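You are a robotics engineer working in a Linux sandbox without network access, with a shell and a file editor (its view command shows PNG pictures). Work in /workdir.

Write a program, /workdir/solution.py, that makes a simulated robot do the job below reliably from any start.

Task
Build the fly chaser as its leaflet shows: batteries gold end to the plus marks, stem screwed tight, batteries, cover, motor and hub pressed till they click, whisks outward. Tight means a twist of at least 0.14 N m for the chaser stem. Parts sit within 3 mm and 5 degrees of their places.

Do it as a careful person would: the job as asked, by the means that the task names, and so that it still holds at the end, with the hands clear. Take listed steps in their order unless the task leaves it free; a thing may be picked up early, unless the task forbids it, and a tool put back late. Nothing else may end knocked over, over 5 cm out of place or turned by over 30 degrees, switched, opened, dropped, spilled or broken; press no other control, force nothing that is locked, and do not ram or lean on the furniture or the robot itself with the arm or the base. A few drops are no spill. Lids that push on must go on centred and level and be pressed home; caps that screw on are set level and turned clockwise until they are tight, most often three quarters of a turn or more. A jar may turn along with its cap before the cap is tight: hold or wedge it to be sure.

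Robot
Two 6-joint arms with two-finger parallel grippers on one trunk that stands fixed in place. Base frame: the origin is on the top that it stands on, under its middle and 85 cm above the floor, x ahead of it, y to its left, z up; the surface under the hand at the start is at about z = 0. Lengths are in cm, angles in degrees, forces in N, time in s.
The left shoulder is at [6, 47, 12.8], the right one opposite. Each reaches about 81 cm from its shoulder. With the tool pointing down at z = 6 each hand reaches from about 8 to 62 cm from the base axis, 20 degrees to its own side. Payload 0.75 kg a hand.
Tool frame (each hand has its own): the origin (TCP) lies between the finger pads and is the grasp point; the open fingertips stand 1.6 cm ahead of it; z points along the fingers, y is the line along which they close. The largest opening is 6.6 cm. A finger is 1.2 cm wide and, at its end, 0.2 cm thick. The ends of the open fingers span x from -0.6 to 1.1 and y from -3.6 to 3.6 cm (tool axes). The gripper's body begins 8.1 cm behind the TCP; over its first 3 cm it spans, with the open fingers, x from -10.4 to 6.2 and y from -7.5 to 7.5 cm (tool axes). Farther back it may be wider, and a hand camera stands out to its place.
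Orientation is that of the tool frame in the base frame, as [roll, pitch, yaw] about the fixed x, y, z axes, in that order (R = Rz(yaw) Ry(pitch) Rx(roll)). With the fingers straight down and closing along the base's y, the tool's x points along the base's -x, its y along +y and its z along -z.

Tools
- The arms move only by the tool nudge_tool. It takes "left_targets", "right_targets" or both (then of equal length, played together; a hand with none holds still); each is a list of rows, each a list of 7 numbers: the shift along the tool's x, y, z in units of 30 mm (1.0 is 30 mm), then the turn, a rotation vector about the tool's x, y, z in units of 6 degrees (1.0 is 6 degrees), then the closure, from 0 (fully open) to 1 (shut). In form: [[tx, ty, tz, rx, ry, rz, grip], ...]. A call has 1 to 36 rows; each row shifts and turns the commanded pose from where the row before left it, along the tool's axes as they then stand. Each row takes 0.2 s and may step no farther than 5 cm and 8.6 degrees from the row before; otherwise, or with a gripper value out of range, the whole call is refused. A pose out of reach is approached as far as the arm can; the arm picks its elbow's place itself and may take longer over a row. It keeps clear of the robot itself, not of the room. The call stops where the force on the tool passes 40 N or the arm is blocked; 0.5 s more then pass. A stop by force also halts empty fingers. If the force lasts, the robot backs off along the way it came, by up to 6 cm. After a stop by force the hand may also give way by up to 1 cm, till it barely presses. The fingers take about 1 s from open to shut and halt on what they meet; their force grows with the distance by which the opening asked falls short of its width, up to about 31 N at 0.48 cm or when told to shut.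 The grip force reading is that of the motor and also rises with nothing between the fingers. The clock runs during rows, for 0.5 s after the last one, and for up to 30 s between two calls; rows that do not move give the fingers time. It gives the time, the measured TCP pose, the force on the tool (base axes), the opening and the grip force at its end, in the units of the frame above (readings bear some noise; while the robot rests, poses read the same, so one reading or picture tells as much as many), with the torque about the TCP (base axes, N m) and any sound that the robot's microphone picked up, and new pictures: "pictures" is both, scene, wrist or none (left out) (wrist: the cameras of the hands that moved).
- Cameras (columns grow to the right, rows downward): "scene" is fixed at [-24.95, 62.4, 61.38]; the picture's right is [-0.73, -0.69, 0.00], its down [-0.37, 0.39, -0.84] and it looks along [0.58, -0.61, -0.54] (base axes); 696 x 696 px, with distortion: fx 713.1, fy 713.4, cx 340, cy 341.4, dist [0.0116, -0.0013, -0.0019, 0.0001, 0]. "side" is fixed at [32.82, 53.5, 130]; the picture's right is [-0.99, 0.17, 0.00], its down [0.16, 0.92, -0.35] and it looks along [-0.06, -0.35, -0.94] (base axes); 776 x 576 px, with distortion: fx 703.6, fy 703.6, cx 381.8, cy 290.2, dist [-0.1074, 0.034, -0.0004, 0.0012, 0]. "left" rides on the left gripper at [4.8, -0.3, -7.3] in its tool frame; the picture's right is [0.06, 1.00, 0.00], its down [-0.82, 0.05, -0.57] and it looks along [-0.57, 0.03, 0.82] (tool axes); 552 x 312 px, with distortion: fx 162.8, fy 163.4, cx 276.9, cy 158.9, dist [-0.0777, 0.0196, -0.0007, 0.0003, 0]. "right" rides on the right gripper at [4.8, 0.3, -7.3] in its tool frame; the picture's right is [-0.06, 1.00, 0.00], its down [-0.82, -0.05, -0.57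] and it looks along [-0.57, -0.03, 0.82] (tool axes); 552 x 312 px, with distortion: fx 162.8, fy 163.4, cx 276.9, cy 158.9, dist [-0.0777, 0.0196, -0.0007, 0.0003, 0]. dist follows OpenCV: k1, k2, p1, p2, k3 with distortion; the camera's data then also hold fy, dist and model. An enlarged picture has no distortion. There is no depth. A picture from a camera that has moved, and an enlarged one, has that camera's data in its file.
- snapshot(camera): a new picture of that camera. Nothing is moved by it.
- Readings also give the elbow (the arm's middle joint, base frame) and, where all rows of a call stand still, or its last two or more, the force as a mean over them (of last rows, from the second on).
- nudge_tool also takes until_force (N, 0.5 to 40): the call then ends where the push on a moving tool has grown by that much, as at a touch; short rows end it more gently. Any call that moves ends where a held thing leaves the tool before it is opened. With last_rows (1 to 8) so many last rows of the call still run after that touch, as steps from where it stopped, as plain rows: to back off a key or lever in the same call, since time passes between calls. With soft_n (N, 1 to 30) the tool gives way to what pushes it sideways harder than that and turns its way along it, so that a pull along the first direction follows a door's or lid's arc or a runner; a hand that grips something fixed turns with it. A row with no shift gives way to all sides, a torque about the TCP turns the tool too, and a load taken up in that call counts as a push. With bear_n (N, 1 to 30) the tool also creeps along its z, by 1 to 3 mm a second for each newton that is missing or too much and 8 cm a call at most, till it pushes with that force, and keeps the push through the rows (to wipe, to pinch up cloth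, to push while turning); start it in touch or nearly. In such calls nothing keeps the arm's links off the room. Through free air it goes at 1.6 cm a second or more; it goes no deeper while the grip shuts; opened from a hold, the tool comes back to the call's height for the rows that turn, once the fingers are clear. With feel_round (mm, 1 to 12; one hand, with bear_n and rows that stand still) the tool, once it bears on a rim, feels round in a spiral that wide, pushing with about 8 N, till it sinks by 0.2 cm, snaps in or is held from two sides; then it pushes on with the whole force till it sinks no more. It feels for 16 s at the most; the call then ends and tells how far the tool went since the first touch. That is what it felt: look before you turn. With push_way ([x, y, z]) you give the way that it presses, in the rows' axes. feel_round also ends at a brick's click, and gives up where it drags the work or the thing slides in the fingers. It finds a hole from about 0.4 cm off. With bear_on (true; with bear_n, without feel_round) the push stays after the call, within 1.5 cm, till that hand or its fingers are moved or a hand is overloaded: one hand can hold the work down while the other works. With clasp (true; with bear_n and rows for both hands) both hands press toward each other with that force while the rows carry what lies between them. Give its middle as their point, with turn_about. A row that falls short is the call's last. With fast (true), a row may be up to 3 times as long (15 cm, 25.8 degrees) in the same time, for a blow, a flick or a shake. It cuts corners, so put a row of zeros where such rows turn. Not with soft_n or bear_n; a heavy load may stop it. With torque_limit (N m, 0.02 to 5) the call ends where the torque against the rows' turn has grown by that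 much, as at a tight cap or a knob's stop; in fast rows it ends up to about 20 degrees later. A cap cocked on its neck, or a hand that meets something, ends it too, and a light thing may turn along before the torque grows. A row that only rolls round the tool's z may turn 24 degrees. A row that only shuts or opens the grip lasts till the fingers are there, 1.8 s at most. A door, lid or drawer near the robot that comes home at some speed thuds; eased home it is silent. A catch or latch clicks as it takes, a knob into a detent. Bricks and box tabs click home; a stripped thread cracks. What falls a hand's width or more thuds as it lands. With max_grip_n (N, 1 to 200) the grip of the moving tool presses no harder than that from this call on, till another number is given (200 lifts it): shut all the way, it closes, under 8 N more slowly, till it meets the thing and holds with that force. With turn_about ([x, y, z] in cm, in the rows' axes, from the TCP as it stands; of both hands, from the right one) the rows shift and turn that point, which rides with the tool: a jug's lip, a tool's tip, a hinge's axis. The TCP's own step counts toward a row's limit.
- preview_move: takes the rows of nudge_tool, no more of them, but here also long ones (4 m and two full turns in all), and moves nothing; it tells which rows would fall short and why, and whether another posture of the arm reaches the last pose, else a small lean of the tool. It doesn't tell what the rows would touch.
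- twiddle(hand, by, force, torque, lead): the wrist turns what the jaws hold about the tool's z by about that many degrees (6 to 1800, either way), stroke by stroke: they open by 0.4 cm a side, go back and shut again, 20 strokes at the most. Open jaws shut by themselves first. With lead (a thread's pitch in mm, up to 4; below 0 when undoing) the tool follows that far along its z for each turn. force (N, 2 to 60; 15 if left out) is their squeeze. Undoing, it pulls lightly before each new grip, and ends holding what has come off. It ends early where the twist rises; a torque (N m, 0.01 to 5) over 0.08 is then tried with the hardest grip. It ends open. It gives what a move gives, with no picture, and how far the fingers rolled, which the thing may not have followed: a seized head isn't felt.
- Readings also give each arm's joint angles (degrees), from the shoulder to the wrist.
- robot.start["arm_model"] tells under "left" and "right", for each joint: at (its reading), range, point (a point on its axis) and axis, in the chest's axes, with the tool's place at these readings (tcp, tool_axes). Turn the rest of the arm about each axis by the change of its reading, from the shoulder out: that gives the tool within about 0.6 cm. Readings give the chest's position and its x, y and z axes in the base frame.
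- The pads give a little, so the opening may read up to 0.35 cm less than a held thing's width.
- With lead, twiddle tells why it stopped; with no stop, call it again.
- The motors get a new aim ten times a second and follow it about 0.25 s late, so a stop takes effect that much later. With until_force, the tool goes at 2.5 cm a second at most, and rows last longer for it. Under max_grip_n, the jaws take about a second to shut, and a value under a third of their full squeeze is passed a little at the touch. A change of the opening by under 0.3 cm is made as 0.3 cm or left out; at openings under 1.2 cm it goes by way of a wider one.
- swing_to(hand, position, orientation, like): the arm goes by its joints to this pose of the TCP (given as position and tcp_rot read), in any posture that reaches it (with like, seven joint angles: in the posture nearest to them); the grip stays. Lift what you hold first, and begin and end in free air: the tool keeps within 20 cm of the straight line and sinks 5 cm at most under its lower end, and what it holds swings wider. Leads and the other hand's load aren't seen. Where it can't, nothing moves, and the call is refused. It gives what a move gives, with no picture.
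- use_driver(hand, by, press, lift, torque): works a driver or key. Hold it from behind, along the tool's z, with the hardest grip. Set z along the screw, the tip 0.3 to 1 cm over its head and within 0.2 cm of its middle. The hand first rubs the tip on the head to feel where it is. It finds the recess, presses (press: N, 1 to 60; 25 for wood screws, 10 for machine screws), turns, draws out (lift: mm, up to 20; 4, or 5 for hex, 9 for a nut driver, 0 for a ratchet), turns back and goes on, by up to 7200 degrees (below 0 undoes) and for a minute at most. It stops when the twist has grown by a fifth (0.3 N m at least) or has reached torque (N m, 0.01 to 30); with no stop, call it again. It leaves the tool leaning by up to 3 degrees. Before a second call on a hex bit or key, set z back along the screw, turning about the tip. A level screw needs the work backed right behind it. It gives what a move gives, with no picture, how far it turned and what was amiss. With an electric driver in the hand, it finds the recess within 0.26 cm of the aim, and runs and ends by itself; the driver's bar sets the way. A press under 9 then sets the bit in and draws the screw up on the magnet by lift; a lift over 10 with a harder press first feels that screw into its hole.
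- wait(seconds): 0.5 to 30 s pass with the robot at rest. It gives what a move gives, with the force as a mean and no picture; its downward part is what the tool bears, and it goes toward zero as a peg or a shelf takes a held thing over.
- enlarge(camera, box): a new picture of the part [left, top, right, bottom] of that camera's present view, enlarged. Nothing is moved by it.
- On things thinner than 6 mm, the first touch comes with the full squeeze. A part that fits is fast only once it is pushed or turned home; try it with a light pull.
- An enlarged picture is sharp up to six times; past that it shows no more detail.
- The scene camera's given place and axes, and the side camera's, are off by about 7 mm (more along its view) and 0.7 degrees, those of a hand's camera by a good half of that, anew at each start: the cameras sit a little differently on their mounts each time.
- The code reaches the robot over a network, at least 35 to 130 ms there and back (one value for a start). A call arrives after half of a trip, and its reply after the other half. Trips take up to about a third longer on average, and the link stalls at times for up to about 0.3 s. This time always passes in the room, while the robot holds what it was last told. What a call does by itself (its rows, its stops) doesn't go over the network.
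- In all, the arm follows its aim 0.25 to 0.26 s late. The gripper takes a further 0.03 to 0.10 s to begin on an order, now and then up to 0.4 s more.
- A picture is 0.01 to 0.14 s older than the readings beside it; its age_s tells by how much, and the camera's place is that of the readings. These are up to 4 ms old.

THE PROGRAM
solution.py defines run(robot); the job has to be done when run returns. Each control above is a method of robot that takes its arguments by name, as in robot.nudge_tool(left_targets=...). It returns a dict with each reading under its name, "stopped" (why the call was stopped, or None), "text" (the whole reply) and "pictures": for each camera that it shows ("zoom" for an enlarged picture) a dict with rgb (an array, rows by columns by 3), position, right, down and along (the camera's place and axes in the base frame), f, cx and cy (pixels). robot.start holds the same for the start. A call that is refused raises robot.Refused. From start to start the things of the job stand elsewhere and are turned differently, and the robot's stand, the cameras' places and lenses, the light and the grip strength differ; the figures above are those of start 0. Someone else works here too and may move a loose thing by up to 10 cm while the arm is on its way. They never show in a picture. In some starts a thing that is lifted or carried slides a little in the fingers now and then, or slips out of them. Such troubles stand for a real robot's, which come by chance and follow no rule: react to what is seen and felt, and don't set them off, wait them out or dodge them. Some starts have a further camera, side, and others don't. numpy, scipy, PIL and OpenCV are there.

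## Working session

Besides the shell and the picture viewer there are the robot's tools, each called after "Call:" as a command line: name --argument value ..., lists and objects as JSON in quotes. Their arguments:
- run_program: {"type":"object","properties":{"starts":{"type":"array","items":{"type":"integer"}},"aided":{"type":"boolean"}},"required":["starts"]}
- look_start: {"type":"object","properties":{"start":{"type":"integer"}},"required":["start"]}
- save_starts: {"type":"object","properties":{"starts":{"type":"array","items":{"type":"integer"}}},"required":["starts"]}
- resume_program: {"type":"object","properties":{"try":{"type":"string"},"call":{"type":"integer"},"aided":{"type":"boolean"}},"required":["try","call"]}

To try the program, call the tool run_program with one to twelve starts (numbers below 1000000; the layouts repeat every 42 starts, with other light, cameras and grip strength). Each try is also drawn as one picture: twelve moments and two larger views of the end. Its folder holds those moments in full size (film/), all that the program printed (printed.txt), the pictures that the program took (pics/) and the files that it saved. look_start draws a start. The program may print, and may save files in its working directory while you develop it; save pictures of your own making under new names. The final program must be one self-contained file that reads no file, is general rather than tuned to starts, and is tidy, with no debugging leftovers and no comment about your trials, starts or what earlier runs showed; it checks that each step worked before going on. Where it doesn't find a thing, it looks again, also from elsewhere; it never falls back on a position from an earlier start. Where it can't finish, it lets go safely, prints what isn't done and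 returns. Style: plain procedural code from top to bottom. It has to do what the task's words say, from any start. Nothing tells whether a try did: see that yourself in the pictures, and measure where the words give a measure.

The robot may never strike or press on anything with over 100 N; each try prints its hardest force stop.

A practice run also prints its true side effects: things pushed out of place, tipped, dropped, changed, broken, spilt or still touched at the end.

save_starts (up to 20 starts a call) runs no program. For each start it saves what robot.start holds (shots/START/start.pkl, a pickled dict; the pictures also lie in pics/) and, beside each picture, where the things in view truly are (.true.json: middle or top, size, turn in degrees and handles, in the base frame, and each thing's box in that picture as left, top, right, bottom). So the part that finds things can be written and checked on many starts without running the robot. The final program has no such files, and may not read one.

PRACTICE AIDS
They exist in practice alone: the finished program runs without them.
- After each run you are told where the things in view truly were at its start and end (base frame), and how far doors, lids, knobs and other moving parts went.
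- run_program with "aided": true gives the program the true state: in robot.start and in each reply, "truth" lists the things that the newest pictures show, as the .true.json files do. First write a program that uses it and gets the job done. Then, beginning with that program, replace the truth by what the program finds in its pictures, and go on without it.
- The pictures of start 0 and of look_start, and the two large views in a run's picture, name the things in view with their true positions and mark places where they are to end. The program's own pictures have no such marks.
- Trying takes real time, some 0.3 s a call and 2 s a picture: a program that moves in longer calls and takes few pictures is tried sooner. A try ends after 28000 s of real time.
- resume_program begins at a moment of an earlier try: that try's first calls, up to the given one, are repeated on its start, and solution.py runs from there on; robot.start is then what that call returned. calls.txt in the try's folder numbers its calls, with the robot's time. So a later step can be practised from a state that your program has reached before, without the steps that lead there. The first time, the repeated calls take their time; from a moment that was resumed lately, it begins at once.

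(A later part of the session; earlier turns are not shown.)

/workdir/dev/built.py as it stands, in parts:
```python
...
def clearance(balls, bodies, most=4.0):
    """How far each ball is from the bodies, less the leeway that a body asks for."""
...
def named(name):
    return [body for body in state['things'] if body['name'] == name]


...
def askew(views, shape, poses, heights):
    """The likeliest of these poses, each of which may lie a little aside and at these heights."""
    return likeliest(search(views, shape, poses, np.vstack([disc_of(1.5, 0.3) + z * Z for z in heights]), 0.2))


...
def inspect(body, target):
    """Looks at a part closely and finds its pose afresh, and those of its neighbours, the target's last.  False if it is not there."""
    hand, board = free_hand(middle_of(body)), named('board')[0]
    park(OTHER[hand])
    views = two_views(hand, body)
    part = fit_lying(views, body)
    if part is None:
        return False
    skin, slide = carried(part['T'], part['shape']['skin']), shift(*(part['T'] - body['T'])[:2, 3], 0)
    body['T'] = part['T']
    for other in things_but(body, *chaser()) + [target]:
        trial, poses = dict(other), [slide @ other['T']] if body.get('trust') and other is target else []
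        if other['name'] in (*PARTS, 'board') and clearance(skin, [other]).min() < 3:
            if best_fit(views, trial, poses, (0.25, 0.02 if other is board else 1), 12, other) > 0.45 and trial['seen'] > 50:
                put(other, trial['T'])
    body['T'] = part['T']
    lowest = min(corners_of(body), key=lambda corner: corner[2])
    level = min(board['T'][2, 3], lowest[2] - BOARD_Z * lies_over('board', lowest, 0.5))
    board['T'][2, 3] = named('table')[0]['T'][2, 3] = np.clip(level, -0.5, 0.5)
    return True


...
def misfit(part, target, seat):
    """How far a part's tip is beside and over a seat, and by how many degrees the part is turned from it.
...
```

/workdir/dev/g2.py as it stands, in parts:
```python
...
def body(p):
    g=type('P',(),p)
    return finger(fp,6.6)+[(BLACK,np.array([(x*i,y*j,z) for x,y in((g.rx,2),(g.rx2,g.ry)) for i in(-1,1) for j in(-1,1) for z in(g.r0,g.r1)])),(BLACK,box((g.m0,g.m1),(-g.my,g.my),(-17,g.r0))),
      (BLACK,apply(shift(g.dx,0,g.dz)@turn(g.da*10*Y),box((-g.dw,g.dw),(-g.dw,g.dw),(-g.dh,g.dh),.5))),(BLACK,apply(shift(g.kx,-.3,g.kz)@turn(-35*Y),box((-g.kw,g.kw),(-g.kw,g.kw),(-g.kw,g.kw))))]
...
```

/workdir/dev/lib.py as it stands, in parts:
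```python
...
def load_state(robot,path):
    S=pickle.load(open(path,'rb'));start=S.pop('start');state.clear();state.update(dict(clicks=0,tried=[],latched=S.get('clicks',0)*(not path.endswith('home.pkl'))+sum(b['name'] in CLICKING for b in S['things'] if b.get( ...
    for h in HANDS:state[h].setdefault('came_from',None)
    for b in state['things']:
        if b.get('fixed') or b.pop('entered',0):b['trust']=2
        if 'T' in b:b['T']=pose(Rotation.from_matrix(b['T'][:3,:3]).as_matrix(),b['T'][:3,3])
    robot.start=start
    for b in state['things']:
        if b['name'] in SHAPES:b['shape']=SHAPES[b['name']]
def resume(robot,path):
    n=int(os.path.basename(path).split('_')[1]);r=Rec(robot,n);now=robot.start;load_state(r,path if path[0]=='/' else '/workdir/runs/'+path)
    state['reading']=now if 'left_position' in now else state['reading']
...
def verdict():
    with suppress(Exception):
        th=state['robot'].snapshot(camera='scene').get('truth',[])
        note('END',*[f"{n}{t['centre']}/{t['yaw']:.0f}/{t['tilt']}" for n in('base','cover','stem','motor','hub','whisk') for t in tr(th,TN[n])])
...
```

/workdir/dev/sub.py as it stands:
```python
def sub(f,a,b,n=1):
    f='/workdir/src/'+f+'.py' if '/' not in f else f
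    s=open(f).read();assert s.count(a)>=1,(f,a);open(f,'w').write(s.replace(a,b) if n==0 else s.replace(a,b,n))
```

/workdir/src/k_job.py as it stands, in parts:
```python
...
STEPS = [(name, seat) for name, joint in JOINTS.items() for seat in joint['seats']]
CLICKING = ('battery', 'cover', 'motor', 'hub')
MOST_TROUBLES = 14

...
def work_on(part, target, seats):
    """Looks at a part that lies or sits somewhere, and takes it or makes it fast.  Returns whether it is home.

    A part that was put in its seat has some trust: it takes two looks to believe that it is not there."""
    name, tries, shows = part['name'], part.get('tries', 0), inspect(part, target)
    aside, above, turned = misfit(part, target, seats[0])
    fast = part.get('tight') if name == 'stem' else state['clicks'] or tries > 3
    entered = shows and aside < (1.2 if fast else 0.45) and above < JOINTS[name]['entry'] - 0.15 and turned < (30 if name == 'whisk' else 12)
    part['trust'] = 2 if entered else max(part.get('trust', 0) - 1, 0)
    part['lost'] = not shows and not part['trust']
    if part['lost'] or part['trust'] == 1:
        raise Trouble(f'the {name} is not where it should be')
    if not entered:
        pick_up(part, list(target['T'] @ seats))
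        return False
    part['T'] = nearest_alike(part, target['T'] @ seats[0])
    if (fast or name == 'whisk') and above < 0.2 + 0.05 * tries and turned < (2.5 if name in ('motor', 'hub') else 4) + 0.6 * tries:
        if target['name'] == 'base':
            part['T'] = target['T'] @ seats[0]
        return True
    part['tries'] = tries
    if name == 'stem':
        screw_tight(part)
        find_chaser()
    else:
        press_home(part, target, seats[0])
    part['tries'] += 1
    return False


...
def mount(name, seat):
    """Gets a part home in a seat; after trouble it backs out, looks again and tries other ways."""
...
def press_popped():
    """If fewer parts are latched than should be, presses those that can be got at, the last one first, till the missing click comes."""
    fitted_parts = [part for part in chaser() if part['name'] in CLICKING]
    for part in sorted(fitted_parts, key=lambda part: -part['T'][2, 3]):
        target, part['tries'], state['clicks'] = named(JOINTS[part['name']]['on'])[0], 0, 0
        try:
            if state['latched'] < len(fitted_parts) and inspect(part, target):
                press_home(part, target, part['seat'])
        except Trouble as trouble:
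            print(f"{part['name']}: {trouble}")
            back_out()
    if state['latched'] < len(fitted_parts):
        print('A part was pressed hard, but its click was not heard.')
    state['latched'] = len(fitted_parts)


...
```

```bash
cd /workdir; cat > /tmp/e1.py <<'E'
exec(open('/workdir/dev/sub.py').read())
sub('j_hold',"""        trial, poses = dict(other), [slide @ other['T']] if body.get('trust') and other is target else []
        if other['name'] in (*PARTS, 'board') and clearance(skin, [other]).min() < 3:
""","""        trial, poses = dict(other), [slide @ other['T']] if body.get('trust') and other is target else []
        if other['name'] in (*PARTS, 'board') and clearance(skin, [other]).min() < 3:
            poses += askew(views, other['shape'], poses, (0,)) if other['name'] == 'base' else []
""")
sub('k_job',"""    A part that was put in its seat has some trust: it takes two looks to believe that it is not there.\"\"\"
    name, tries, shows = part['name'], part.get('tries', 0), inspect(part, target)
    aside, above, turned = misfit(part, target, seats[0])
    fast = part.get('tight') if name == 'stem' else state['clicks'] or tries > 3
    entered = shows and aside < (1.2 if fast else 0.45) and above < JOINTS[name]['entry'] - 0.15 and turned < (30 if name == 'whisk' else 12)
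    part['trust'] = 2 if entered else max(part.get('trust', 0) - 1, 0)
""","""    A part that was put in its seat has some trust: it takes two looks to believe that it is not there.
    One that does not click in spite of several presses is taken out and set in anew.\"\"\"
    name, tries, shows = part['name'], part.get('tries', 0), inspect(part, target)
    aside, above, turned = misfit(part, target, seats[0])
    fast = part.get('tight') if name == 'stem' else state['clicks'] or part.get('presses', 0) > 8
    entered = shows and aside < (1.2 if fast else 0.45) and above < JOINTS[name]['entry'] - 0.15 and turned < (30 if name == 'whisk' else 12)
    entered = entered and (fast or tries < PRESSES.get(name, np.inf))
    part['trust'] = 2 if entered else max(part.get('trust', 0) - 1, 0)
""")
sub('k_job',"""    part['tries'] += 1
    return False""","""    part.update(tries=tries + 1, presses=part.get('presses', 0) + 1)
    return False""")
sub('k_job',"""CLICKING = ('battery', 'cover', 'motor', 'hub')
""","""PRESSES = dict(battery=2, cover=4, motor=4, hub=4)  # the parts that click, and within how many presses they should
""")
sub('k_job',"if part['name'] in CLICKING]","if part['name'] in PRESSES]")
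E
python3 /tmp/e1.py; sed -i 's/ in CLICKING / in PRESSES /' dev/lib.py; grep -n CLICKING -r src dev/*.py | grep -v 'built\|sol_066'
cat > solution.py <<'E'
exec(open('/workdir/dev/lib.py').read())
def run(robot):
    resume(robot,glob.glob('/workdir/runs/068_start4799/ck_0486*')[0])
    mount(*STEPS[1]);press_popped();verdict()
E
sed -n 484,488p runs/068_start4799/calls.txt | cut -c1-150; cat src/i_grasp.py
```

```text
484 455.4 s nudge_tool
485 456.3 s nudge_tool
486 458.1 s nudge_tool
487 459.9 s swing_to
488 461.7 s swing_to


# ---------------------------------------------------------------------------
# Choosing grasps
# ---------------------------------------------------------------------------

FINGERTIP = np.array([0.42, 0, 1.51])


def grasps(points, toward, closing, width, beyond, tilts=(0,), cost=0.0, seats=False, aside=0.2):
    """A family of grasps about points of a part: the fingers come toward them, leaning by the tilts about the line
    that they close along, and their tips reach beyond them, or less far at a cost."""
    poses, costs = [], []
    for (k, point), tilt, less, side in product(enumerate(points), tilts, (0, 0.3, 0.55), BOTH):
        z, slant = rot(tilt * closing) @ toward, np.radians(abs(tilt))
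        R = frames(np.cross(side * closing, z), z)
        depth = (beyond - less - 0.6 * np.sin(slant)) / np.cos(slant)
        if depth > 0.1 and beyond - less > 0.22:
            poses.append(pose(R, point) @ shift(-aside, 0, min(depth, beyond + 0.2) - 1.58))
            costs.append(cost + 1.5 * k + 4 * less + 10 * (beyond - less < 0.3) + abs(tilt) / 10)
    return dict(poses=np.array(poses), costs=np.array(costs), width=width, seats=seats)


def presses(top, closing, span, cost=0.0):
    """A family of ways to set both fingertips, so far apart, on the top of a part: flat, or with the corner that leads."""
    poses, costs = [], []
    for tilt, side in product(ALL_TILTS[:7], BOTH):
        tip = FINGERTIP + np.sign(tilt) * np.array([0.51, 0, -0.04])
        poses.append(pose(frames(np.cross(side * closing, -Z), -Z), (top + 0.1) * Z) @ turn(-(tilt + 4.4) * Y) @ shift(-tip))
        costs.append(cost + abs(tilt) / 8)
    return dict(poses=np.array(poses), costs=np.array(costs), width=span, seats=False)


def clear_of_hand(name, family):
    """The grasps of a family that keep the part away from the gripper's body and its camera."""
    keep = clearance(carried(family['poses'], HAND_BALLS), [make_body(name, np.eye(4))]).min(1) > 2.6
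    return dict(family, poses=family['poses'][keep], costs=family['costs'][keep])


SOME_TILTS, ALL_TILTS = (0, 12, -12, 24, -24), (0, 12, -12, 24, -24, 36, -36, 48, -48)
GRASPS = {name: [clear_of_hand(name, family) for family in families] for name, families in dict(
    battery=[grasps([(0, 0, 0)], -Z, Y, 1.44, 0.8, ALL_TILTS, seats=True),
             grasps([(1.7, 0, 0), (-1.7, 0, 0)], -Z, Y, 1.44, 0.8, ALL_TILTS, 3),
             grasps([(0, 0, 0.25)], -Z, X, 5.0, 0.45, (0,), 5)] + [
        grasps([(1.8 * k, 0, 0)], -k * X, Y, 1.44, 0.7, SOME_TILTS, 5) for k in BOTH],
    cover=[grasps([(0, 0, 3.3)], -Z, Y, 1.32, 0.75, SOME_TILTS + (36, -36), seats=True),
           grasps([(0, 0, 3.3)], -Z, X, 4.02, 0.75, SOME_TILTS, 5, seats=True)] + [
        grasps([(0, 3.27 * k, 0.8)], Z, Y, 0.2, 0.8, ALL_TILTS, 5) for k in BOTH] + [
        grasps([(1.3 * k, 0, 3.3)], -k * X, Y, 1.32, 0.7, (0,), 5) for k in BOTH],
    stem=[grasps([(0, 0, 10)], -Z, Y, 2.18, 1.2, SOME_TILTS, seats=True),
          grasps([(0, 0, 8.5), (0, 0, 6), (0, 0, 4)], -X, Y, 2.18, 1.0, ALL_TILTS, 1, seats=True)],
    motor=[grasps([(0, 0, 2.6)], -Z, Y, 3.4, 1.2, SOME_TILTS, seats=True),
           grasps([(0, 0, 2.3), (0, 0, 1.2)], -X, Y, 3.4, 1.0, ALL_TILTS, 1, seats=True)],
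    hub=[grasps([(0, 0, 0.85)], -Z, Y, 1.79, 0.65, SOME_TILTS + (36, -36), seats=True),
         grasps([(2.1, 0, 0.85)], -Z, Y, 1.44, 0.65, ALL_TILTS, 4, seats=True),
         grasps([(0, 0, 0.85)], -Z, X, 5.4, 0.65, SOME_TILTS, 6, seats=True),
         grasps([(2.1, 0, 0.8)], Z, Y, 1.44, 0.6, SOME_TILTS, 3)] + [
        grasps([(2.1, 0, 0.8)], k * Y, Z, 1.59, 0.6, SOME_TILTS, 3) for k in BOTH] + [
        grasps([(2.1, 0, 0.8)], -X, closing, 1.5, 0.6, SOME_TILTS, 4) for closing in (Y, Z)],
    whisk=[grasps([(0, 0, 0.85)], -Z, Y, 1.4, 0.65, SOME_TILTS + (36, -36), seats=True)] + [
        grasps([(3.5, 0, 1), (5, 0, 1), (7, 0, 1)], k * Y, Z, 0.18, 0.7, SOME_TILTS, 3) for k in BOTH] + [
        grasps([(9, 0, 1), (11, 0, 1), (12.6, 0, 1)], k * Y, Z, 0.18, 0.9, ALL_TILTS, 10) for k in BOTH] + [
        grasps([(3, 0, 1), (4.5, 0, 1)], k * Z, Y, 1.6, 0.7, ALL_TILTS[:7], 12) for k in BOTH] + [
        grasps([(0, 0, -0.65)], Z, closing, 0.8, 0.5, SOME_TILTS, 3) for closing in (X, Y)]).items()}
ROUND = np.arange(0, 360, 12)
ALIKE = dict(battery=hinge(0, ROUND), cover=hinge(2, [0, 180]), stem=hinge(2, ROUND),
             motor=hinge(2, ROUND), hub=hinge(2, [0, 180]), whisk=hinge(2, [0]))
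SPARE = (1.8, 0.8)
BACK_OFF = 5.0
NONE = dict(cost=np.inf)
WAYS = {'direct': dict(cost=0, tries=200), 'handover': dict(cost=12, tries=10), 'relay': dict(cost=20, tries=3),
        'two handovers': dict(cost=28, tries=4)}


def comfort(postures):
    """A cost for postures near the joints' stops, with the elbow or the wrist straight, or the wrist much twisted."""
    cost = np.maximum(18 - joint_room(postures), 0) / 4 + np.maximum(35 - abs(postures[..., 4]), 0) / 8
    cost += np.maximum(abs(postures[..., 3]) - 50, 0) / 25 + np.maximum(postures[..., 2] - 125, 0) / 5 + np.maximum(40 - postures[..., 2], 0) / 2
    return np.where((joint_room(postures) > 2.5) & (abs(postures[..., 4]) > 12), cost, np.inf)


def work_costs(hand, poses, away, width, bodies, near=0.05, needed=BACK_OFF):
    """The cost of bringing the tool to each of these poses, with the fingers so far open, by a way that is free for so many cm.

    The fingers should keep more than a least clearance, above all at their sides."""
    postures = joints_for(hand, poses)
    cost, balls = comfort(postures), hand_balls(width)
    for far, least in ((0, near - 0.25), (BACK_OFF / 2, near - 0.15), (BACK_OFF, 0.4), (1.7 * BACK_OFF, 0.4)):
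        ok, barred = np.flatnonzero(np.isfinite(cost)), np.inf if far <= needed else 3.0
        back = poses[ok]
        back[:, :3, 3] += far * np.broadcast_to(away, (len(poses), 3))[ok]
        joints = joints_for(hand, back, postures[ok])
        strain = np.where(abs(joints - postures[ok]).max(1) < 35, comfort(joints) / 4, np.inf)
        cost[ok] += np.minimum(strain, barred)
        joints, ok = joints[np.isfinite(strain)], ok[np.isfinite(strain)]
        if len(ok):
            arm = arm_balls(hand, joints, balls)
            room = clearance(arm, bodies)
            fingers, rest = room[:, :FINGERS].min(1), room[:, FINGERS:].min(1)
            cost[ok] += np.where((fingers > least) & (rest > 0.6), np.maximum(2.5 - rest, 0), barred)
            if far == 0:
                beside = clearance(arm[:, :FINGERS] + [0, 0, 0.25, 0.25], bodies, 1).min(1)
                cost[ok] += 6 * np.maximum(0.25 - fingers, 0) + 100 * np.maximum(near - fingers, 0)
                cost[ok] += 40 * np.maximum(near - beside, 0) * (near > 0)
    return cost


def closing_costs(poses, wide, width, bodies):
    """A cost for things that the fingers would meet as they close from one opening to another."""
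    rooms = [clearance(carried(poses, hand_balls(w)[:FINGERS]), bodies, 0).min(1) for w in np.linspace(wide, width + 0.1, 5)]
    return 200 * (rooms[0] - np.min(rooms, 0))


def pick_costs(hand, body, poses, width):
    """For each of these poses of the tool, the cost of taking a part of this width there, and how far to open for it."""
    costs, widths, bodies = np.full(len(poses), np.inf), np.zeros(len(poses)), things_but(body)
    tried = np.flatnonzero((poses[:, 2, 2] < -0.35) & (abs(poses[:, 2, 1]) < 0.5))
    for extra, wide in enumerate(np.minimum(np.add(width, SPARE), FULL_OPENING)):
        cost = 3 * extra + work_costs(hand, poses[tried], -poses[tried, :3, 2], wide, bodies)
        cost[np.isfinite(cost)] += closing_costs(poses[tried[np.isfinite(cost)]], wide, width, bodies)
        better = cost < costs[tried]
        costs[tried[better]], widths[tried[better]] = cost[better], wide
        tried = tried[cost > 8]
    ok = np.flatnonzero(np.isfinite(costs))
    costs[ok] += work_costs(hand, poses[ok], Z, width, bodies, -np.inf, BACK_OFF / 2) / 3
    for T in state['tried']:
        costs += ramp(norm(poses[:, :3, 3] - T[:3, 3]), 2.5, 1) * (4 + 8 * ramp(angle(poses[:, :3, 2], T[:3, 2]), 30, 8))
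    return costs + 10 * abs(poses[:, 2, 1]) + state['random'].uniform(0, state['doubt'], len(poses)), widths


def picks(hand, body, family, leans=(0,)):
    """The ways of taking a lying part with the grasps of a family; where the hand leans aside, the part tips as it is gripped."""
    holds = (ALIKE[body['name']][:, None] @ family['poses']).reshape(-1, 4, 4)
    reaches = (holds @ shift(Z) @ hinge(0, leans)[:, None] @ shift(-Z)).reshape(-1, 4, 4)
    costs, widths = pick_costs(hand, body, body['T'] @ reaches, family['width'])
    costs += np.repeat(np.abs(leans), len(holds)) * 0.7
    count = len(family['costs'])
    best = costs.reshape(-1, count).argmin(0) * count + np.arange(count)
    return [dict(hand=hand, cost=costs[k] + cost, grasp=holds[k % len(holds)], reach=reaches[k], open=widths[k],
                 width=family['width'], seats=family['seats']) for k, cost in zip(best, family['costs']) if np.isfinite(costs[k])]


def seat_costs(hand, body, goals, grasps, width):
    """The costs of setting a part down, for each goal and grasp, and those goals; they include the poses that look alike."""
    goals = (np.array(goals)[:, None] @ ALIKE[body['name']]).reshape(-1, 4, 4)
    flat = (goals[:, None] @ grasps).reshape(-1, 4, 4)
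    costs = np.full(len(flat), np.inf)
    level = np.flatnonzero((abs(flat[:, 2, 1]) < 0.25) & (flat[:, 2, 2] < 0.1))
    costs[level] = 20 * abs(flat[level, 2, 1]) + 4 * (1 + flat[level, 2, 2]) + state['random'].uniform(0, state['doubt'], len(level))
    for away in (Z + 0 * flat[:, :3, 2], -flat[:, :3, 2]):
        costs[level] += work_costs(hand, flat[level], away[level], width + 0.5, things_but(body), -0.12) / 2
        level = level[np.isfinite(costs[level])]
    costs[level] += abs(joints_for(hand, flat[level])[:, 5]) / 120
    return costs.reshape(len(goals), -1), goals


def offers(hand, body, goals):
    """The grasps that a hand may take a part over with: those that set it at a goal or, without goals, all."""
    found = []
    for family in GRASPS[body['name']]:
        if family['seats'] or goals is None:
            costs = family['costs'] + (seat_costs(hand, body, goals, family['poses'], family['width'])[0].min(0) if goals else 0)
            found += [dict(hand=hand, cost=cost, grasp=alike @ grasp, open=min(family['width'] + SPARE[0], FULL_OPENING),
                           width=family['width'], seats=family['seats'])
                      for grasp, cost in zip(family['poses'], costs) if np.isfinite(cost) for alike in ALIKE[body['name']]]
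    return found


def beside(hold, takes):
    """The best of the takes that leave room for the hand that holds the part."""
    takes = [take for take in takes if take['grasp'][:3, 2] @ hold['grasp'][:3, 2] < 0.52]
    takes = sorted(takes, key=lambda take: take['cost'] + state['random'].uniform(0, 4))[:250]
    giving = [dict(balls=carried(hold['grasp'] @ shift(-back * Z), hand_balls(hold['width'] + spare))) for back, spare in ((0, 0), (1.5, 1))]
    rooms = (clearance(carried(take['grasp'], hand_balls(take['open'])), giving, 1).min() for take in takes)
    return [dict(take, cost=take['cost'] + 12 * max(0.6 - room, 0)) for take, room in zip(takes, rooms) if room > 0.15]


def meetings(hold, body, takes):
    """Yields the ways for the other hand to take a part from this hold, the best first; each tells the giver's posture.

    The part is held out so that its weight does not swing it about the fingertips."""
    giver, taker, random = hold['hand'], OTHER[hold['hand']], state['random']
    if not takes:
        return
    places = np.zeros((4000, 4, 4)) + np.eye(4)
    places[:, :3, :3] = Rotation.random(len(places), random_state=random).as_matrix()
    places[:, :3, 3] = random.uniform((18, -22, 9), (38, 22, 28), (len(places), 3))
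    postures = joints_for(giver, places @ hold['grasp'])
    swinging = places[:, 2, :3] @ np.cross(apply(inv(body['T']), middle_of(body)) - hold['grasp'][:3, 3], hold['grasp'][:3, 1])
    costs = comfort(postures) + abs(places[:, 1, 3]) / 20 + (places[:, 2, 3] - 9) / 5 + np.maximum(abs(swinging) - 2, 0)
    keep = np.flatnonzero(costs < 7)[:500]
    skin = carried(inv(hold['grasp']), body['shape']['skin'])
    keep = keep[room_at(giver, postures[keep], things_but(body), np.vstack([hand_balls(hold['width']), skin])) > 3.5]
    poses = places[keep, None] @ np.array([take['grasp'] for take in takes])
    costs = costs[keep, None] + comfort(joints_for(taker, poses)) + [take['cost'] for take in takes] + 2 * poses[..., 2, 2]
    for k in np.argsort(costs, axis=None)[:80]:
        i, j = divmod(k, len(takes))
        T, own, joints = poses[i, j][None], (places[keep[i]] @ hold['grasp'])[None], postures[keep[i]]
        bodies = things_but(body) + [dict(balls=arm_balls(giver, joints, hand_balls(hold['width'])))]
        cost = costs[i, j] + work_costs(taker, T, -T[:, :3, 2], takes[j]['open'], bodies)[0]
        if np.isfinite(cost):
            bodies[-1] = dict(balls=arm_balls(taker, joints_for(taker, T[0]), hand_balls(takes[j]['width'])))
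            if np.isfinite(work_costs(giver, own, -own[:, :3, 2], hold['width'] + 1, bodies)[0]):
                yield dict(takes[j], reach=takes[j]['grasp'], cost=cost, posture=joints)


def lay_places(hold, body):
    """Free places on the board where a hand can lay a part from this hold, each with its cost, the best first."""
    name, board = body['name'], named('board')
    rests = [rest for rest, _ in PARTS[name]['rests'] if name != 'battery' or rest == UPRIGHT]
    goals = np.array([resting(name, rest, yaw, apply(board[0]['T'], (x, y, 0))) for rest in rests
                      for yaw, x, y in state['random'].uniform((0, -8, -27), (360, 8, 27), (120, 3))])
    skins = carried(shift(0.5 * Z) @ goals, body['shape']['skin'])
    goals = goals[(clearance(skins, solid_things(body)).min(1) > 3) & (clearance(skins, board).min(1) > 0)
                  & lies_over('board', skins[..., :3], 1).all(1)]
    if not len(goals):
        return []
    costs, goals = seat_costs(hold['hand'], body, shift(0.2 * Z) @ goals, hold['grasp'][None], hold['width'])
    costs, goals = costs.reshape(-1, len(ALIKE[name])), goals.reshape(-1, len(ALIKE[name]), 4, 4)
    places = [dict(cost=row.min(), place=alike[row.argmin()]) for row, alike in zip(costs, goals) if np.isfinite(row.min())]
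    return sorted(places, key=lambda place: place['cost'])


def way_on(hold, body, goals, way):
    """The first step, with the cost of all, for getting a held part to one of the goals in this way."""
    hand, other = hold['hand'], OTHER[hold['hand']]
    if way == 'direct' and hold['seats']:
        return dict(cost=seat_costs(hand, body, goals, hold['grasp'][None], hold['width'])[0].min())
    if way == 'handover':
        return next(meetings(hold, body, beside(hold, offers(other, body, goals))), NONE)
    if way == 'two handovers':
        finals = offers(hand, body, goals)
        takes = list(islice((take for take in beside(hold, offers(other, body, None)) if beside(take, finals)), 25)) if finals else []
        for meeting in islice(meetings(hold, body, takes), 0, 30, 5):
            last = next(meetings(meeting, body, beside(meeting, finals)), None)
            if last is not None:
                return dict(meeting, cost=meeting['cost'] + last['cost'] / 2)
    if way == 'relay':
        finishers, others = [hand for hand in HANDS if offers(hand, body, goals)], state['things']
        places = sorted(lay_places(hold, body), key=lambda lay: lay['cost'] + min(
            [norm(lay['place'][:3, 3] - SHOULDER[finisher]) / 3 for finisher in finishers], default=0))[:6]
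        try:
            state['things'] = things_but(body)
            return cheapest(dict(lay, cost=lay['cost'] + choose_pick(dict(body, T=lay['place']), goals, ['direct'])['cost'])
                            for lay in places)
        finally:
            state['things'] = others
    return NONE


def cheapest(plans):
    return min(plans, key=lambda plan: plan['cost'], default=NONE)


def choose_pick(body, goals, ways=tuple(WAYS)):
    """The best way to take a lying part so that it can be brought to one of the goals."""
    finishers, best = [hand for hand in HANDS if offers(hand, body, goals)], NONE
    for leans in [(0,)] + [(-24, -12, 12, 24)] * (len(ALIKE[body['name']]) < 3 and len(ways) > 1):
        if best['cost'] < 30:
            break
        kinds = [sorted(picks(hand, body, family, leans), key=lambda hold: hold['cost']) for hand in HANDS
                 for family in GRASPS[body['name']] if len(ways) > 1 or (family['seats'] and hand in finishers)]
        ranked = sorted(((hold['cost'] + 2 * rank, hold) for kind in kinds for rank, hold in enumerate(kind)), key=lambda entry: entry[0])
        for way in ways:
            holds = [hold for _, hold in ranked if way == 'relay' or (OTHER[hold['hand']] if way == 'handover' else hold['hand']) in finishers]
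            for hold in holds[:WAYS[way]['tries']]:
                if hold['cost'] + WAYS[way]['cost'] + 3 * (way != 'direct') < best['cost']:
                    best = cheapest([best, dict(hold, way=way, cost=hold['cost'] + WAYS[way]['cost'] + way_on(hold, body, goals, way)['cost'])])
    return best
```

Call:
resume_program --try "068_start4799" --call 486 --aided true

```text
start 4799: the program ran to its end; ended at 507 s after 44 calls; force stops 1, the hardest at 45 N; side effects: none; picture: runs/069_start4799/film.png
truly, at the start (base frame, cm): fly chaser base middle [24.3, 5.7, 2.9], turned 57.0 degrees; pink fly whisk middle [32.2, 27.3, 2.4], turned -90.0 degrees; pink fly whisk middle [41.7, 26.9, 2.0], turned -150.0 degrees; chaser battery middle [22.2, 35.2, 1.5], turned -114.0 degrees; chaser battery middle [19.1, 24.9, 0.7], turned -86.0 degrees; battery cover middle [29.5, -9.7, 2.8], turned 146.0 degrees; chaser stem middle [37.7, -9.0, 7.5], turned 90.0 degrees; motor head middle [46.3, -25.6, 1.7], turned -43.0 degrees; red rotor hub middle [29.9, -21.4, 1.6], turned -69.0 degrees; small parts board middle [32.2, 6.0, 1.6], turned -90.0 degrees; market dial scale pan middle [59.9, 27.6, 20.3], slid to 0.0 (shut 0.0, open 1.6); fly chaser leaflet middle [58.4, -5.3, 13.3], turned -89.0 degrees; cookie can lid middle [26.5, 43.5, 0.2], turned 90.0 degrees; order card middle [28.0, -32.0, 0.0], turned -90.0 degrees; market dial scale middle [59.5, 27.7, 8.5], turned -92.0 degrees; label printer print button middle [51.0, 44.5, 7.8], slid to -0.0 (shut 0.0, open 0.2)
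truly, at the end (base frame, cm): fly chaser base middle [24.6, 6.1, 2.9], turned 56.0 degrees; pink fly whisk middle [32.6, 27.7, 2.4], turned -90.0 degrees; pink fly whisk middle [41.6, 27.1, 2.1], turned -151.0 degrees; chaser battery middle [21.6, 4.5, 4.1], turned 56.0 degrees; chaser battery middle [24.3, 2.7, 4.1], turned 57.0 degrees; battery cover middle [29.7, -9.3, 2.8], turned 145.0 degrees; chaser stem middle [37.9, -8.7, 7.5], turned 90.0 degrees; motor head middle [46.3, -25.6, 1.7], turned -43.0 degrees; red rotor hub middle [30.0, -21.0, 1.6], turned -69.0 degrees; small parts board middle [32.5, 6.4, 1.6], turned -90.0 degrees; order card middle [28.0, -32.0, 0.0], turned -90.0 degrees; wafer rolls bag middle [31.9, -48.9, 1.3]; impulse bag sealer press arm middle [55.0, -41.4, 13.2], turned to -24.0 degrees (shut -24.0, open 0.0); fly chaser leaflet middle [58.4, -5.3, 13.3], turned -89.0 degrees; cookie can lid middle [26.5, 43.5, 0.2], turned 90.0 degrees; impulse bag sealer film dial middle [49.9, -59.5, 5.6], turned to 0.0 degrees (shut 0.0, open 90.0)
truly, parts that move: market dial scale pan slides from 0 (shut) to 16 (open) mm: 0 at the start, 0 to 0 on the way, 0 at the end; label printer print button slides from 0 (shut) to 2 (open) mm: -0 at the start, -0 to -0 on the way, -0 at the end; impulse bag sealer press arm turns from -24 (shut) to 0 (open) degrees: -24 at the start, -24 to -24 on the way, -24 at the end; label printer roll cover turns from 0 (shut) to 100 (open) degrees: -0 at the start, -0 to -0 on the way, -0 at the end; impulse bag sealer film dial turns from 0 (shut) to 90 (open) degrees: 0 at the start, 0 to 0 on the way, 0 at the end
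```

```bash
cd /workdir; for s in 4707 4752 4843; do echo == $s; cat runs/068_start$s/printed.txt; done; grep -n 'DROP\|TROUBLE\|HOME\|plan\|carry' runs/068_start4707/log.txt | cut -c1-170 | tail -32
```

```text
== 4707
hub: the hub slipped out of the fingers
whisk: no free way for the left arm
whisk: no free way for the left arm
whisk: no free way for the left arm
== 4752
cover: the cover is not where it should be
stem: the stem slipped out of the fingers
stem: the stem is not where it should be
stem: no grasp brings the stem to its place
stem: the fingers do not get at the stem
stem: the fingers do not get at the stem
stem: the fingers missed the stem
stem: the stem is not where it should be
hub: the hub slipped out of the fingers
whisk: the whisk does not show in the fingers
whisk: the whisk does not show in the fingers
whisk: the whisk does not show in the fingers
== 4843
stem: the stem slipped out of the fingers
motor: the motor slipped out of the fingers
hub: the hub slipped out of the fingers
whisk: the whisk slipped out of the fingers
whisk: the fingers do not get at the whisk
whisk: the fingers missed the whisk
whisk: the fingers missed the whisk
whisk: the fingers missed the whisk
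whisk: the fingers missed the whisk
42:210 carry left direct 9.54
69:286 HOME battery [([24.5, 10.7, 4.1], 11.0, 10), ([23.8, 13.8, 4.1], 11.0, 13)]
73:296 plan left direct 8.04 [0.   0.6  4.16] [ 0.37 -0.15 -0.91] 4.02 1.8 
78:318 carry left direct 0.93
99:384 HOME cover [([24.1, 12.3, 5.0], 11.0, 0)]
104:393 plan left direct 6.61 [-0.02  0.03 10.57] [ 0.2  -0.35 -0.91] 2.18 1.8 
109:418 carry left direct 0.63
141:553 HOME stem [([31.6, 14.1, 10.1], 106.0, 0)]
146:562 plan right direct 6.61 [-0.06  0.58  2.5 ] [ 0.06  0.09 -0.99] 3.4 1.8 
151:584 carry right direct 4.69
193:767 HOME motor [([31.7, 14.2, 18.3], -122.0, 1)]
199:776 plan right direct 26.02 [-1.29  0.    1.85] [-0.65 -0.37 -0.66] 1.44 1.8 
204:796 carry right handover 24.95
206:797 DROP hub [ 43.45 -17.35   9.3 ]
207:799 TROUBLE the hub slipped out of the fingers
215:861 plan right direct 11.47 [-2.91  0.    1.85] [ 0.54 -0.23 -0.81] 1.44 1.8 
220:884 carry right direct 2.33
248:961 HOME hub [([31.6, 14.2, 20.7], 88.0, 1)]
253:969 plan left direct 2.1 [0.02 0.   1.91] [ 0.    0.21 -0.98] 1.4 1.8 
258:990 carry left direct 0.97
272:1042 HOME whisk [([32.1, 22.8, 21.5], 88.0, 2), ([40.5, 18.4, 1.2], -99.0, 9)]
277:1053 plan left relay 43.1 [3.2  0.   1.88] [ 0.03  0.15 -0.99] 1.6 1.8 
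278:1054 TROUBLE no free way for the left arm
284:1074 plan left relay 59.2 [3.2  0.   2.18] [ 0.03  0.15 -0.99] 1.6 1.8 
285:1075 TROUBLE no free way for the left arm
291:1094 plan left relay 71.65 [2.8  0.   1.88] [ 0.03  0.15 -0.99] 1.6 1.8 
292:1095 TROUBLE no free way for the left arm
298:1114 plan left relay 78.23 [4.7  0.   2.18] [-0.18  0.18 -0.97] 1.6 1.8 lean
303:1143 carry left relay 29.06
311:1175 plan left direct 3.08 [0.2  0.   1.78] [-0.13 -0.09 -0.99] 1.4 1.8 
316:1199 carry left direct 4.68
330:1247 HOME whisk [([32.1, 22.8, 21.5], 88.0, 3), ([31.4, 5.5, 21.4], -92.0, 3)]
```

```bash
cd /workdir; cut -c1-200 runs/069_start4799/log.txt; cat > solution.py <<'E'
exec(open('/workdir/dev/lib.py').read())
def run(robot):
    resume(robot,glob.glob('/workdir/runs/068_start4799/ck_0486*')[0])
    [b for b in named('battery') if not b.get('fixed')][0]['tries']=2
    mount(*STEPS[1]);press_popped();verdict()
E
```

```text
495 lying 0.61
495 battery  m0.61 d[ 0.17 -0.33  0.16] yaw -1 tilt 7/146
495   by base 0.57 [ 0.35  0.55  0.12 -0.19  0.68 -0.43]
495 misfit [-0.57 -0.02 -0.03] 0.14
495 top left 1.61 0.6 [ 0.14  0.23 -0.96]
500 hover 0.84 87 [-0.09 -0.13  0.05  1.27 -0.85  0.21]
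510 creep 181:0,4/0 163:2,15/0 144:-2,3/0 136:2,2/0 112:11,3/0 94:10,6/-1 55:10,-1/0 41:11,1/0 24:4,4/0 [ 0.06  0.07 -0.04]
514 creep 40:0,0/0 21:3,-6/0 18:0,-4/2 16:-1,-3/5 [-0.03 -0.07 -0.15]
514 push [ 0.22  0.44 -0.92  0.03  0.12 -0.04] [-0.7 -2.8  9.1]
517 push [ 0.3   0.23 -0.81 -0.86  0.83  0.41] [-2.2  1.1  7.5]
520 nudge_tool {'heard': 'snap'}
520 push [ 0.19 -0.02 -0.8  -1.75  1.34  0.6 ] [-1.9  1.6  9.5]
529 lying 0.69
529 battery  m0.69 d[ 0.18 -0.29  0.16] yaw -0 tilt 5/146
529   by base 0.58 [-0.04 -0.   -0.    0.78 -0.46 -0.34]
529 misfit [-0.02  0.01  0.01] 0.94
529 HOME battery [([21.6, 4.5, 4.1], 56.0, 146), ([24.3, 2.7, 4.1], 57.0, 55)]
530 END base[24.6, 6.1, 2.9]/56/0 cover[29.7, -9.3, 2.8]/145/0 stem[37.9, -8.7, 7.5]/90/0 motor[46.3, -25.6, 1.7]/-43/90 hub[30.0, -21.0, 1.6]/-69/0 whisk[32.6, 27.7, 2.4]/-90/0 whisk[41.6, 27.1, 2.1]
```

Call:
resume_program --try "068_start4799" --call 486 --aided true

```text
start 4799: the program ran to its end; ended at 603 s after 141 calls; force stops 1, the hardest at 41 N; side effects: none; picture: runs/070_start4799/film.png
truly, at the start (base frame, cm): fly chaser base middle [24.3, 5.7, 2.9], turned 57.0 degrees; pink fly whisk middle [32.2, 27.3, 2.4], turned -90.0 degrees; pink fly whisk middle [41.7, 26.9, 2.0], turned -150.0 degrees; chaser battery middle [22.2, 35.2, 1.5], turned -114.0 degrees; chaser battery middle [19.1, 24.9, 0.7], turned -86.0 degrees; battery cover middle [29.5, -9.7, 2.8], turned 146.0 degrees; chaser stem middle [37.7, -9.0, 7.5], turned 90.0 degrees; motor head middle [46.3, -25.6, 1.7], turned -43.0 degrees; red rotor hub middle [29.9, -21.4, 1.6], turned -69.0 degrees; small parts board middle [32.2, 6.0, 1.6], turned -90.0 degrees; market dial scale pan middle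 [59.9, 27.6, 20.3], slid to 0.0 (shut 0.0, open 1.6); fly chaser leaflet middle [58.4, -5.3, 13.3], turned -89.0 degrees; cookie can lid middle [26.5, 43.5, 0.2], turned 90.0 degrees; order card middle [28.0, -32.0, 0.0], turned -90.0 degrees; market dial scale middle [59.5, 27.7, 8.5], turned -92.0 degrees; label printer print button middle [51.0, 44.5, 7.8], slid to -0.0 (shut 0.0, open 0.2)
truly, at the end (base frame, cm): fly chaser base middle [24.8, 6.4, 2.9], turned 56.0 degrees; pink fly whisk middle [32.8, 27.9, 2.4], turned -91.0 degrees; pink fly whisk middle [41.6, 27.2, 2.1], turned -152.0 degrees; chaser battery middle [21.8, 4.8, 4.1], turned 55.0 degrees; chaser battery middle [24.5, 3.0, 4.1], turned 56.0 degrees; battery cover middle [29.8, -9.1, 2.8], turned 145.0 degrees; chaser stem middle [38.0, -8.5, 7.5], turned 90.0 degrees; motor head middle [46.3, -25.6, 1.7], turned -43.0 degrees; red rotor hub middle [30.1, -20.8, 1.6], turned -69.0 degrees; small parts board middle [32.7, 6.6, 1.6], turned -90.0 degrees; order card middle [28.0, -32.0, 0.0], turned -90.0 degrees; wafer rolls bag middle [31.9, -48.9, 1.3]; fly chaser leaflet middle [58.4, -5.3, 13.3], turned -89.0 degrees; impulse bag sealer press arm middle [55.0, -41.4, 13.2], turned to -24.0 degrees (shut -24.0, open 0.0); cookie can lid middle [26.5, 43.5, 0.2], turned 90.0 degrees; market dial scale middle [59.5, 27.7, 8.5], turned -92.0 degrees
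truly, parts that move: market dial scale pan slides from 0 (shut) to 16 (open) mm: 0 at the start, 0 to 0 on the way, 0 at the end; label printer print button slides from 0 (shut) to 2 (open) mm: -0 at the start, -0 to -0 on the way, -0 at the end; impulse bag sealer press arm turns from -24 (shut) to 0 (open) degrees: -24 at the start, -24 to -24 on the way, -24 at the end; impulse bag sealer film dial turns from 0 (shut) to 90 (open) degrees: 0 at the start, 0 to 0 on the way, 0 at the end
battery: the battery is not where it should be
```

```bash
cd /workdir; cut -c1-220 runs/070_start4799/log.txt
```

```text
495 lying 0.59
495 battery  m0.59 d[ 0.15 -0.35  0.14] yaw -1 tilt 27/146
495   by base 0.53 [ 0.32  0.52  0.12 -0.71  0.68 -0.29]
495 misfit [-0.58 -0.03 -0.07] 0.95
495 TROUBLE the battery is not where it should be
504 chaser 0.61 [-0.05  0.33  0.22  2.65 -0.24 -0.21]
511 lying 0.64
511 battery  m0.64 d[ 0.13 -0.33  0.02] yaw -1 tilt 26/146
511   by board 0.81 [ 0.33 -0.   -0.3   0.   -0.    0.  ]
511   by base 0.74 [ 0.02 -0.31 -0.33 -1.49  0.01  0.09]
511 misfit [-0.51 -0.02 -0.03] 0.38
511 plan left direct 18.73 [ 0.35 -0.52  1.16] [-0.19 -0.35 -0.92] 1.44 1.8 
516 hover 0.45 116 [ 0.05 -0.03  0.11 -1.05  0.68 -0.19]
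527 creep 183:-7,4/0 142:7,-18/0 130:7,-21/0 119:-4,12/1 96:-13,14/1 72:1,9/0 58:-1,11/0 24:3,-20/0 17:-4,-10/0 -17:7,-11/-1 [-0.04  0.11  0.24]
528 shut 1.29 32.7
531 held 0.62 [ 0.1  -0.   -0.07  0.09  1.49  0.2 ]
531 carry left direct 9.56
534 held 0.77 [ 0.01 -0.   -0.01 -0.04 -0.01 -0.09]
537 cmp 0.55 0.79 held [-0.01 -0.01  0.01  0.02 -0.06  0.04] on [ 0.05 -0.06  0.01 -0.22 -0.31 -0.44]
543 cmp 0.73 0.79 held [-0.07  0.01  0.11 -0.01 -0.36 -0.02] on [ 0.01 -0.01 -0.01 -0.55 -0.37 -0.05]
547 cmp 0.66 0.79 held [-0.    0.    0.01  0.05 -0.09  0.11] on [-0.02 -0.   -0.01  0.05  0.09  0.  ]
551 creep 96:-14,11/0 69:-18,9/0 48:-2,6/0 29:-4,7/0 [-0.02 -0.06 -0.06]
557 creep 86:-1,-7/0 65:0,1/0 51:2,-1/0 29:-1,2/0 16:-1,7/0 11:1,10/3 [ 0.07  0.13 -0.05]
560 cmp 0.5 0.73 held [-0.01  0.01  0.   -0.15 -0.18 -0.33] on [ 0.   -0.01  0.02  0.24 -0.24 -0.03]
560 misfit [-0.13 -0.01  0.75] 1.46
565 creep 55:7,11/0 47:8,17/2 37:17,22/3 20:45,21/4 19:46,22/7 [ 0.46  0.29 -0.11]
565 push [ 0.46  0.29 -0.66  1.07  0.63  1.91] [-3.4 -2.9 16.2]
568 push [ 0.47  0.3  -0.66  0.69  2.29  2.89] [-5.4 -2.4 17.7]
571 push [ 0.49  0.29 -0.67  0.36  3.79  4.24] [-7.9 -8.1 20.3]
574 push [ 0.43  0.22 -0.63 -0.25  5.43  5.85] [ -6.8 -14.3  25.4]
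577 push [ 0.36  0.08 -0.61 -1.24  7.4   7.67] [ -7.2 -16.3  28.2]
578 nudge_tool {'stopped': 'stopped in row 3 (left hand): the force on the tool passed its limit at 41 N (the readings'}
589 lying 0.64
589 battery  m0.64 d[ 0.2  -0.32  0.  ] yaw 0 tilt 52/146
589   by board 0.86 [ 0.2   0.   -0.15 -0.   -0.   -0.06]
589   by base 0.75 [ 0.23  0.29 -0.02  0.1   0.65 -0.17]
589 misfit [-0.45 -0.03 -0.02] 0.29
589 top right 1.67 0.6 [ 0.16  0.24 -0.96]
597 hover 0.51 92 [-0.1   0.31  0.25  1.54 -1.07 -0.2 ]
607 creep 188:3,-5/0 176:5,-4/-1 144:8,1/-2 128:8,-4/-1 95:11,0/0 59:4,19/-1 45:3,-4/-1 39:3,-11/-2 21:4,-10/-1 [0.04 0.06 0.04]
610 creep 40:0,0/0 37:-1,-1/2 38:-4,-13/3 [-0.05 -0.16 -0.38]
610 push [ 0.21  0.2  -1.15 -0.33  0.24 -0.16] [0.8 1.2 5.7]
613 push [ 0.3   0.01 -0.99 -0.59  0.5  -0.37] [-3.1 -6.5  9. ]
614 nudge_tool {'heard': 'snap'}
626 lying 0.68
626 battery  m0.68 d[ 0.18 -0.3   0.08] yaw -0 tilt 14/146
626   by board 0.77 [-0.04 -0.01  0.04  0.02  0.   -0.15]
626   by base 0.66 [-0.03  0.03  0.04 -0.22 -0.02 -0.14]
626 misfit [-0.02  0.    0.01] 0.71
626 HOME battery [([21.8, 4.8, 4.1], 55.0, 146), ([24.5, 3.0, 4.1], 56.0, 55)]
627 END base[24.8, 6.4, 2.9]/56/0 cover[29.8, -9.1, 2.8]/145/0 stem[38.0, -8.5, 7.5]/90/0 motor[46.3, -25.6, 1.7]/-43/90 hub[30.1, -20.8, 1.6]/-69/0 whisk[32.8, 27.9, 2.4]/-91/0 whisk[41.6, 27.2, 2.1]/-152/11
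```

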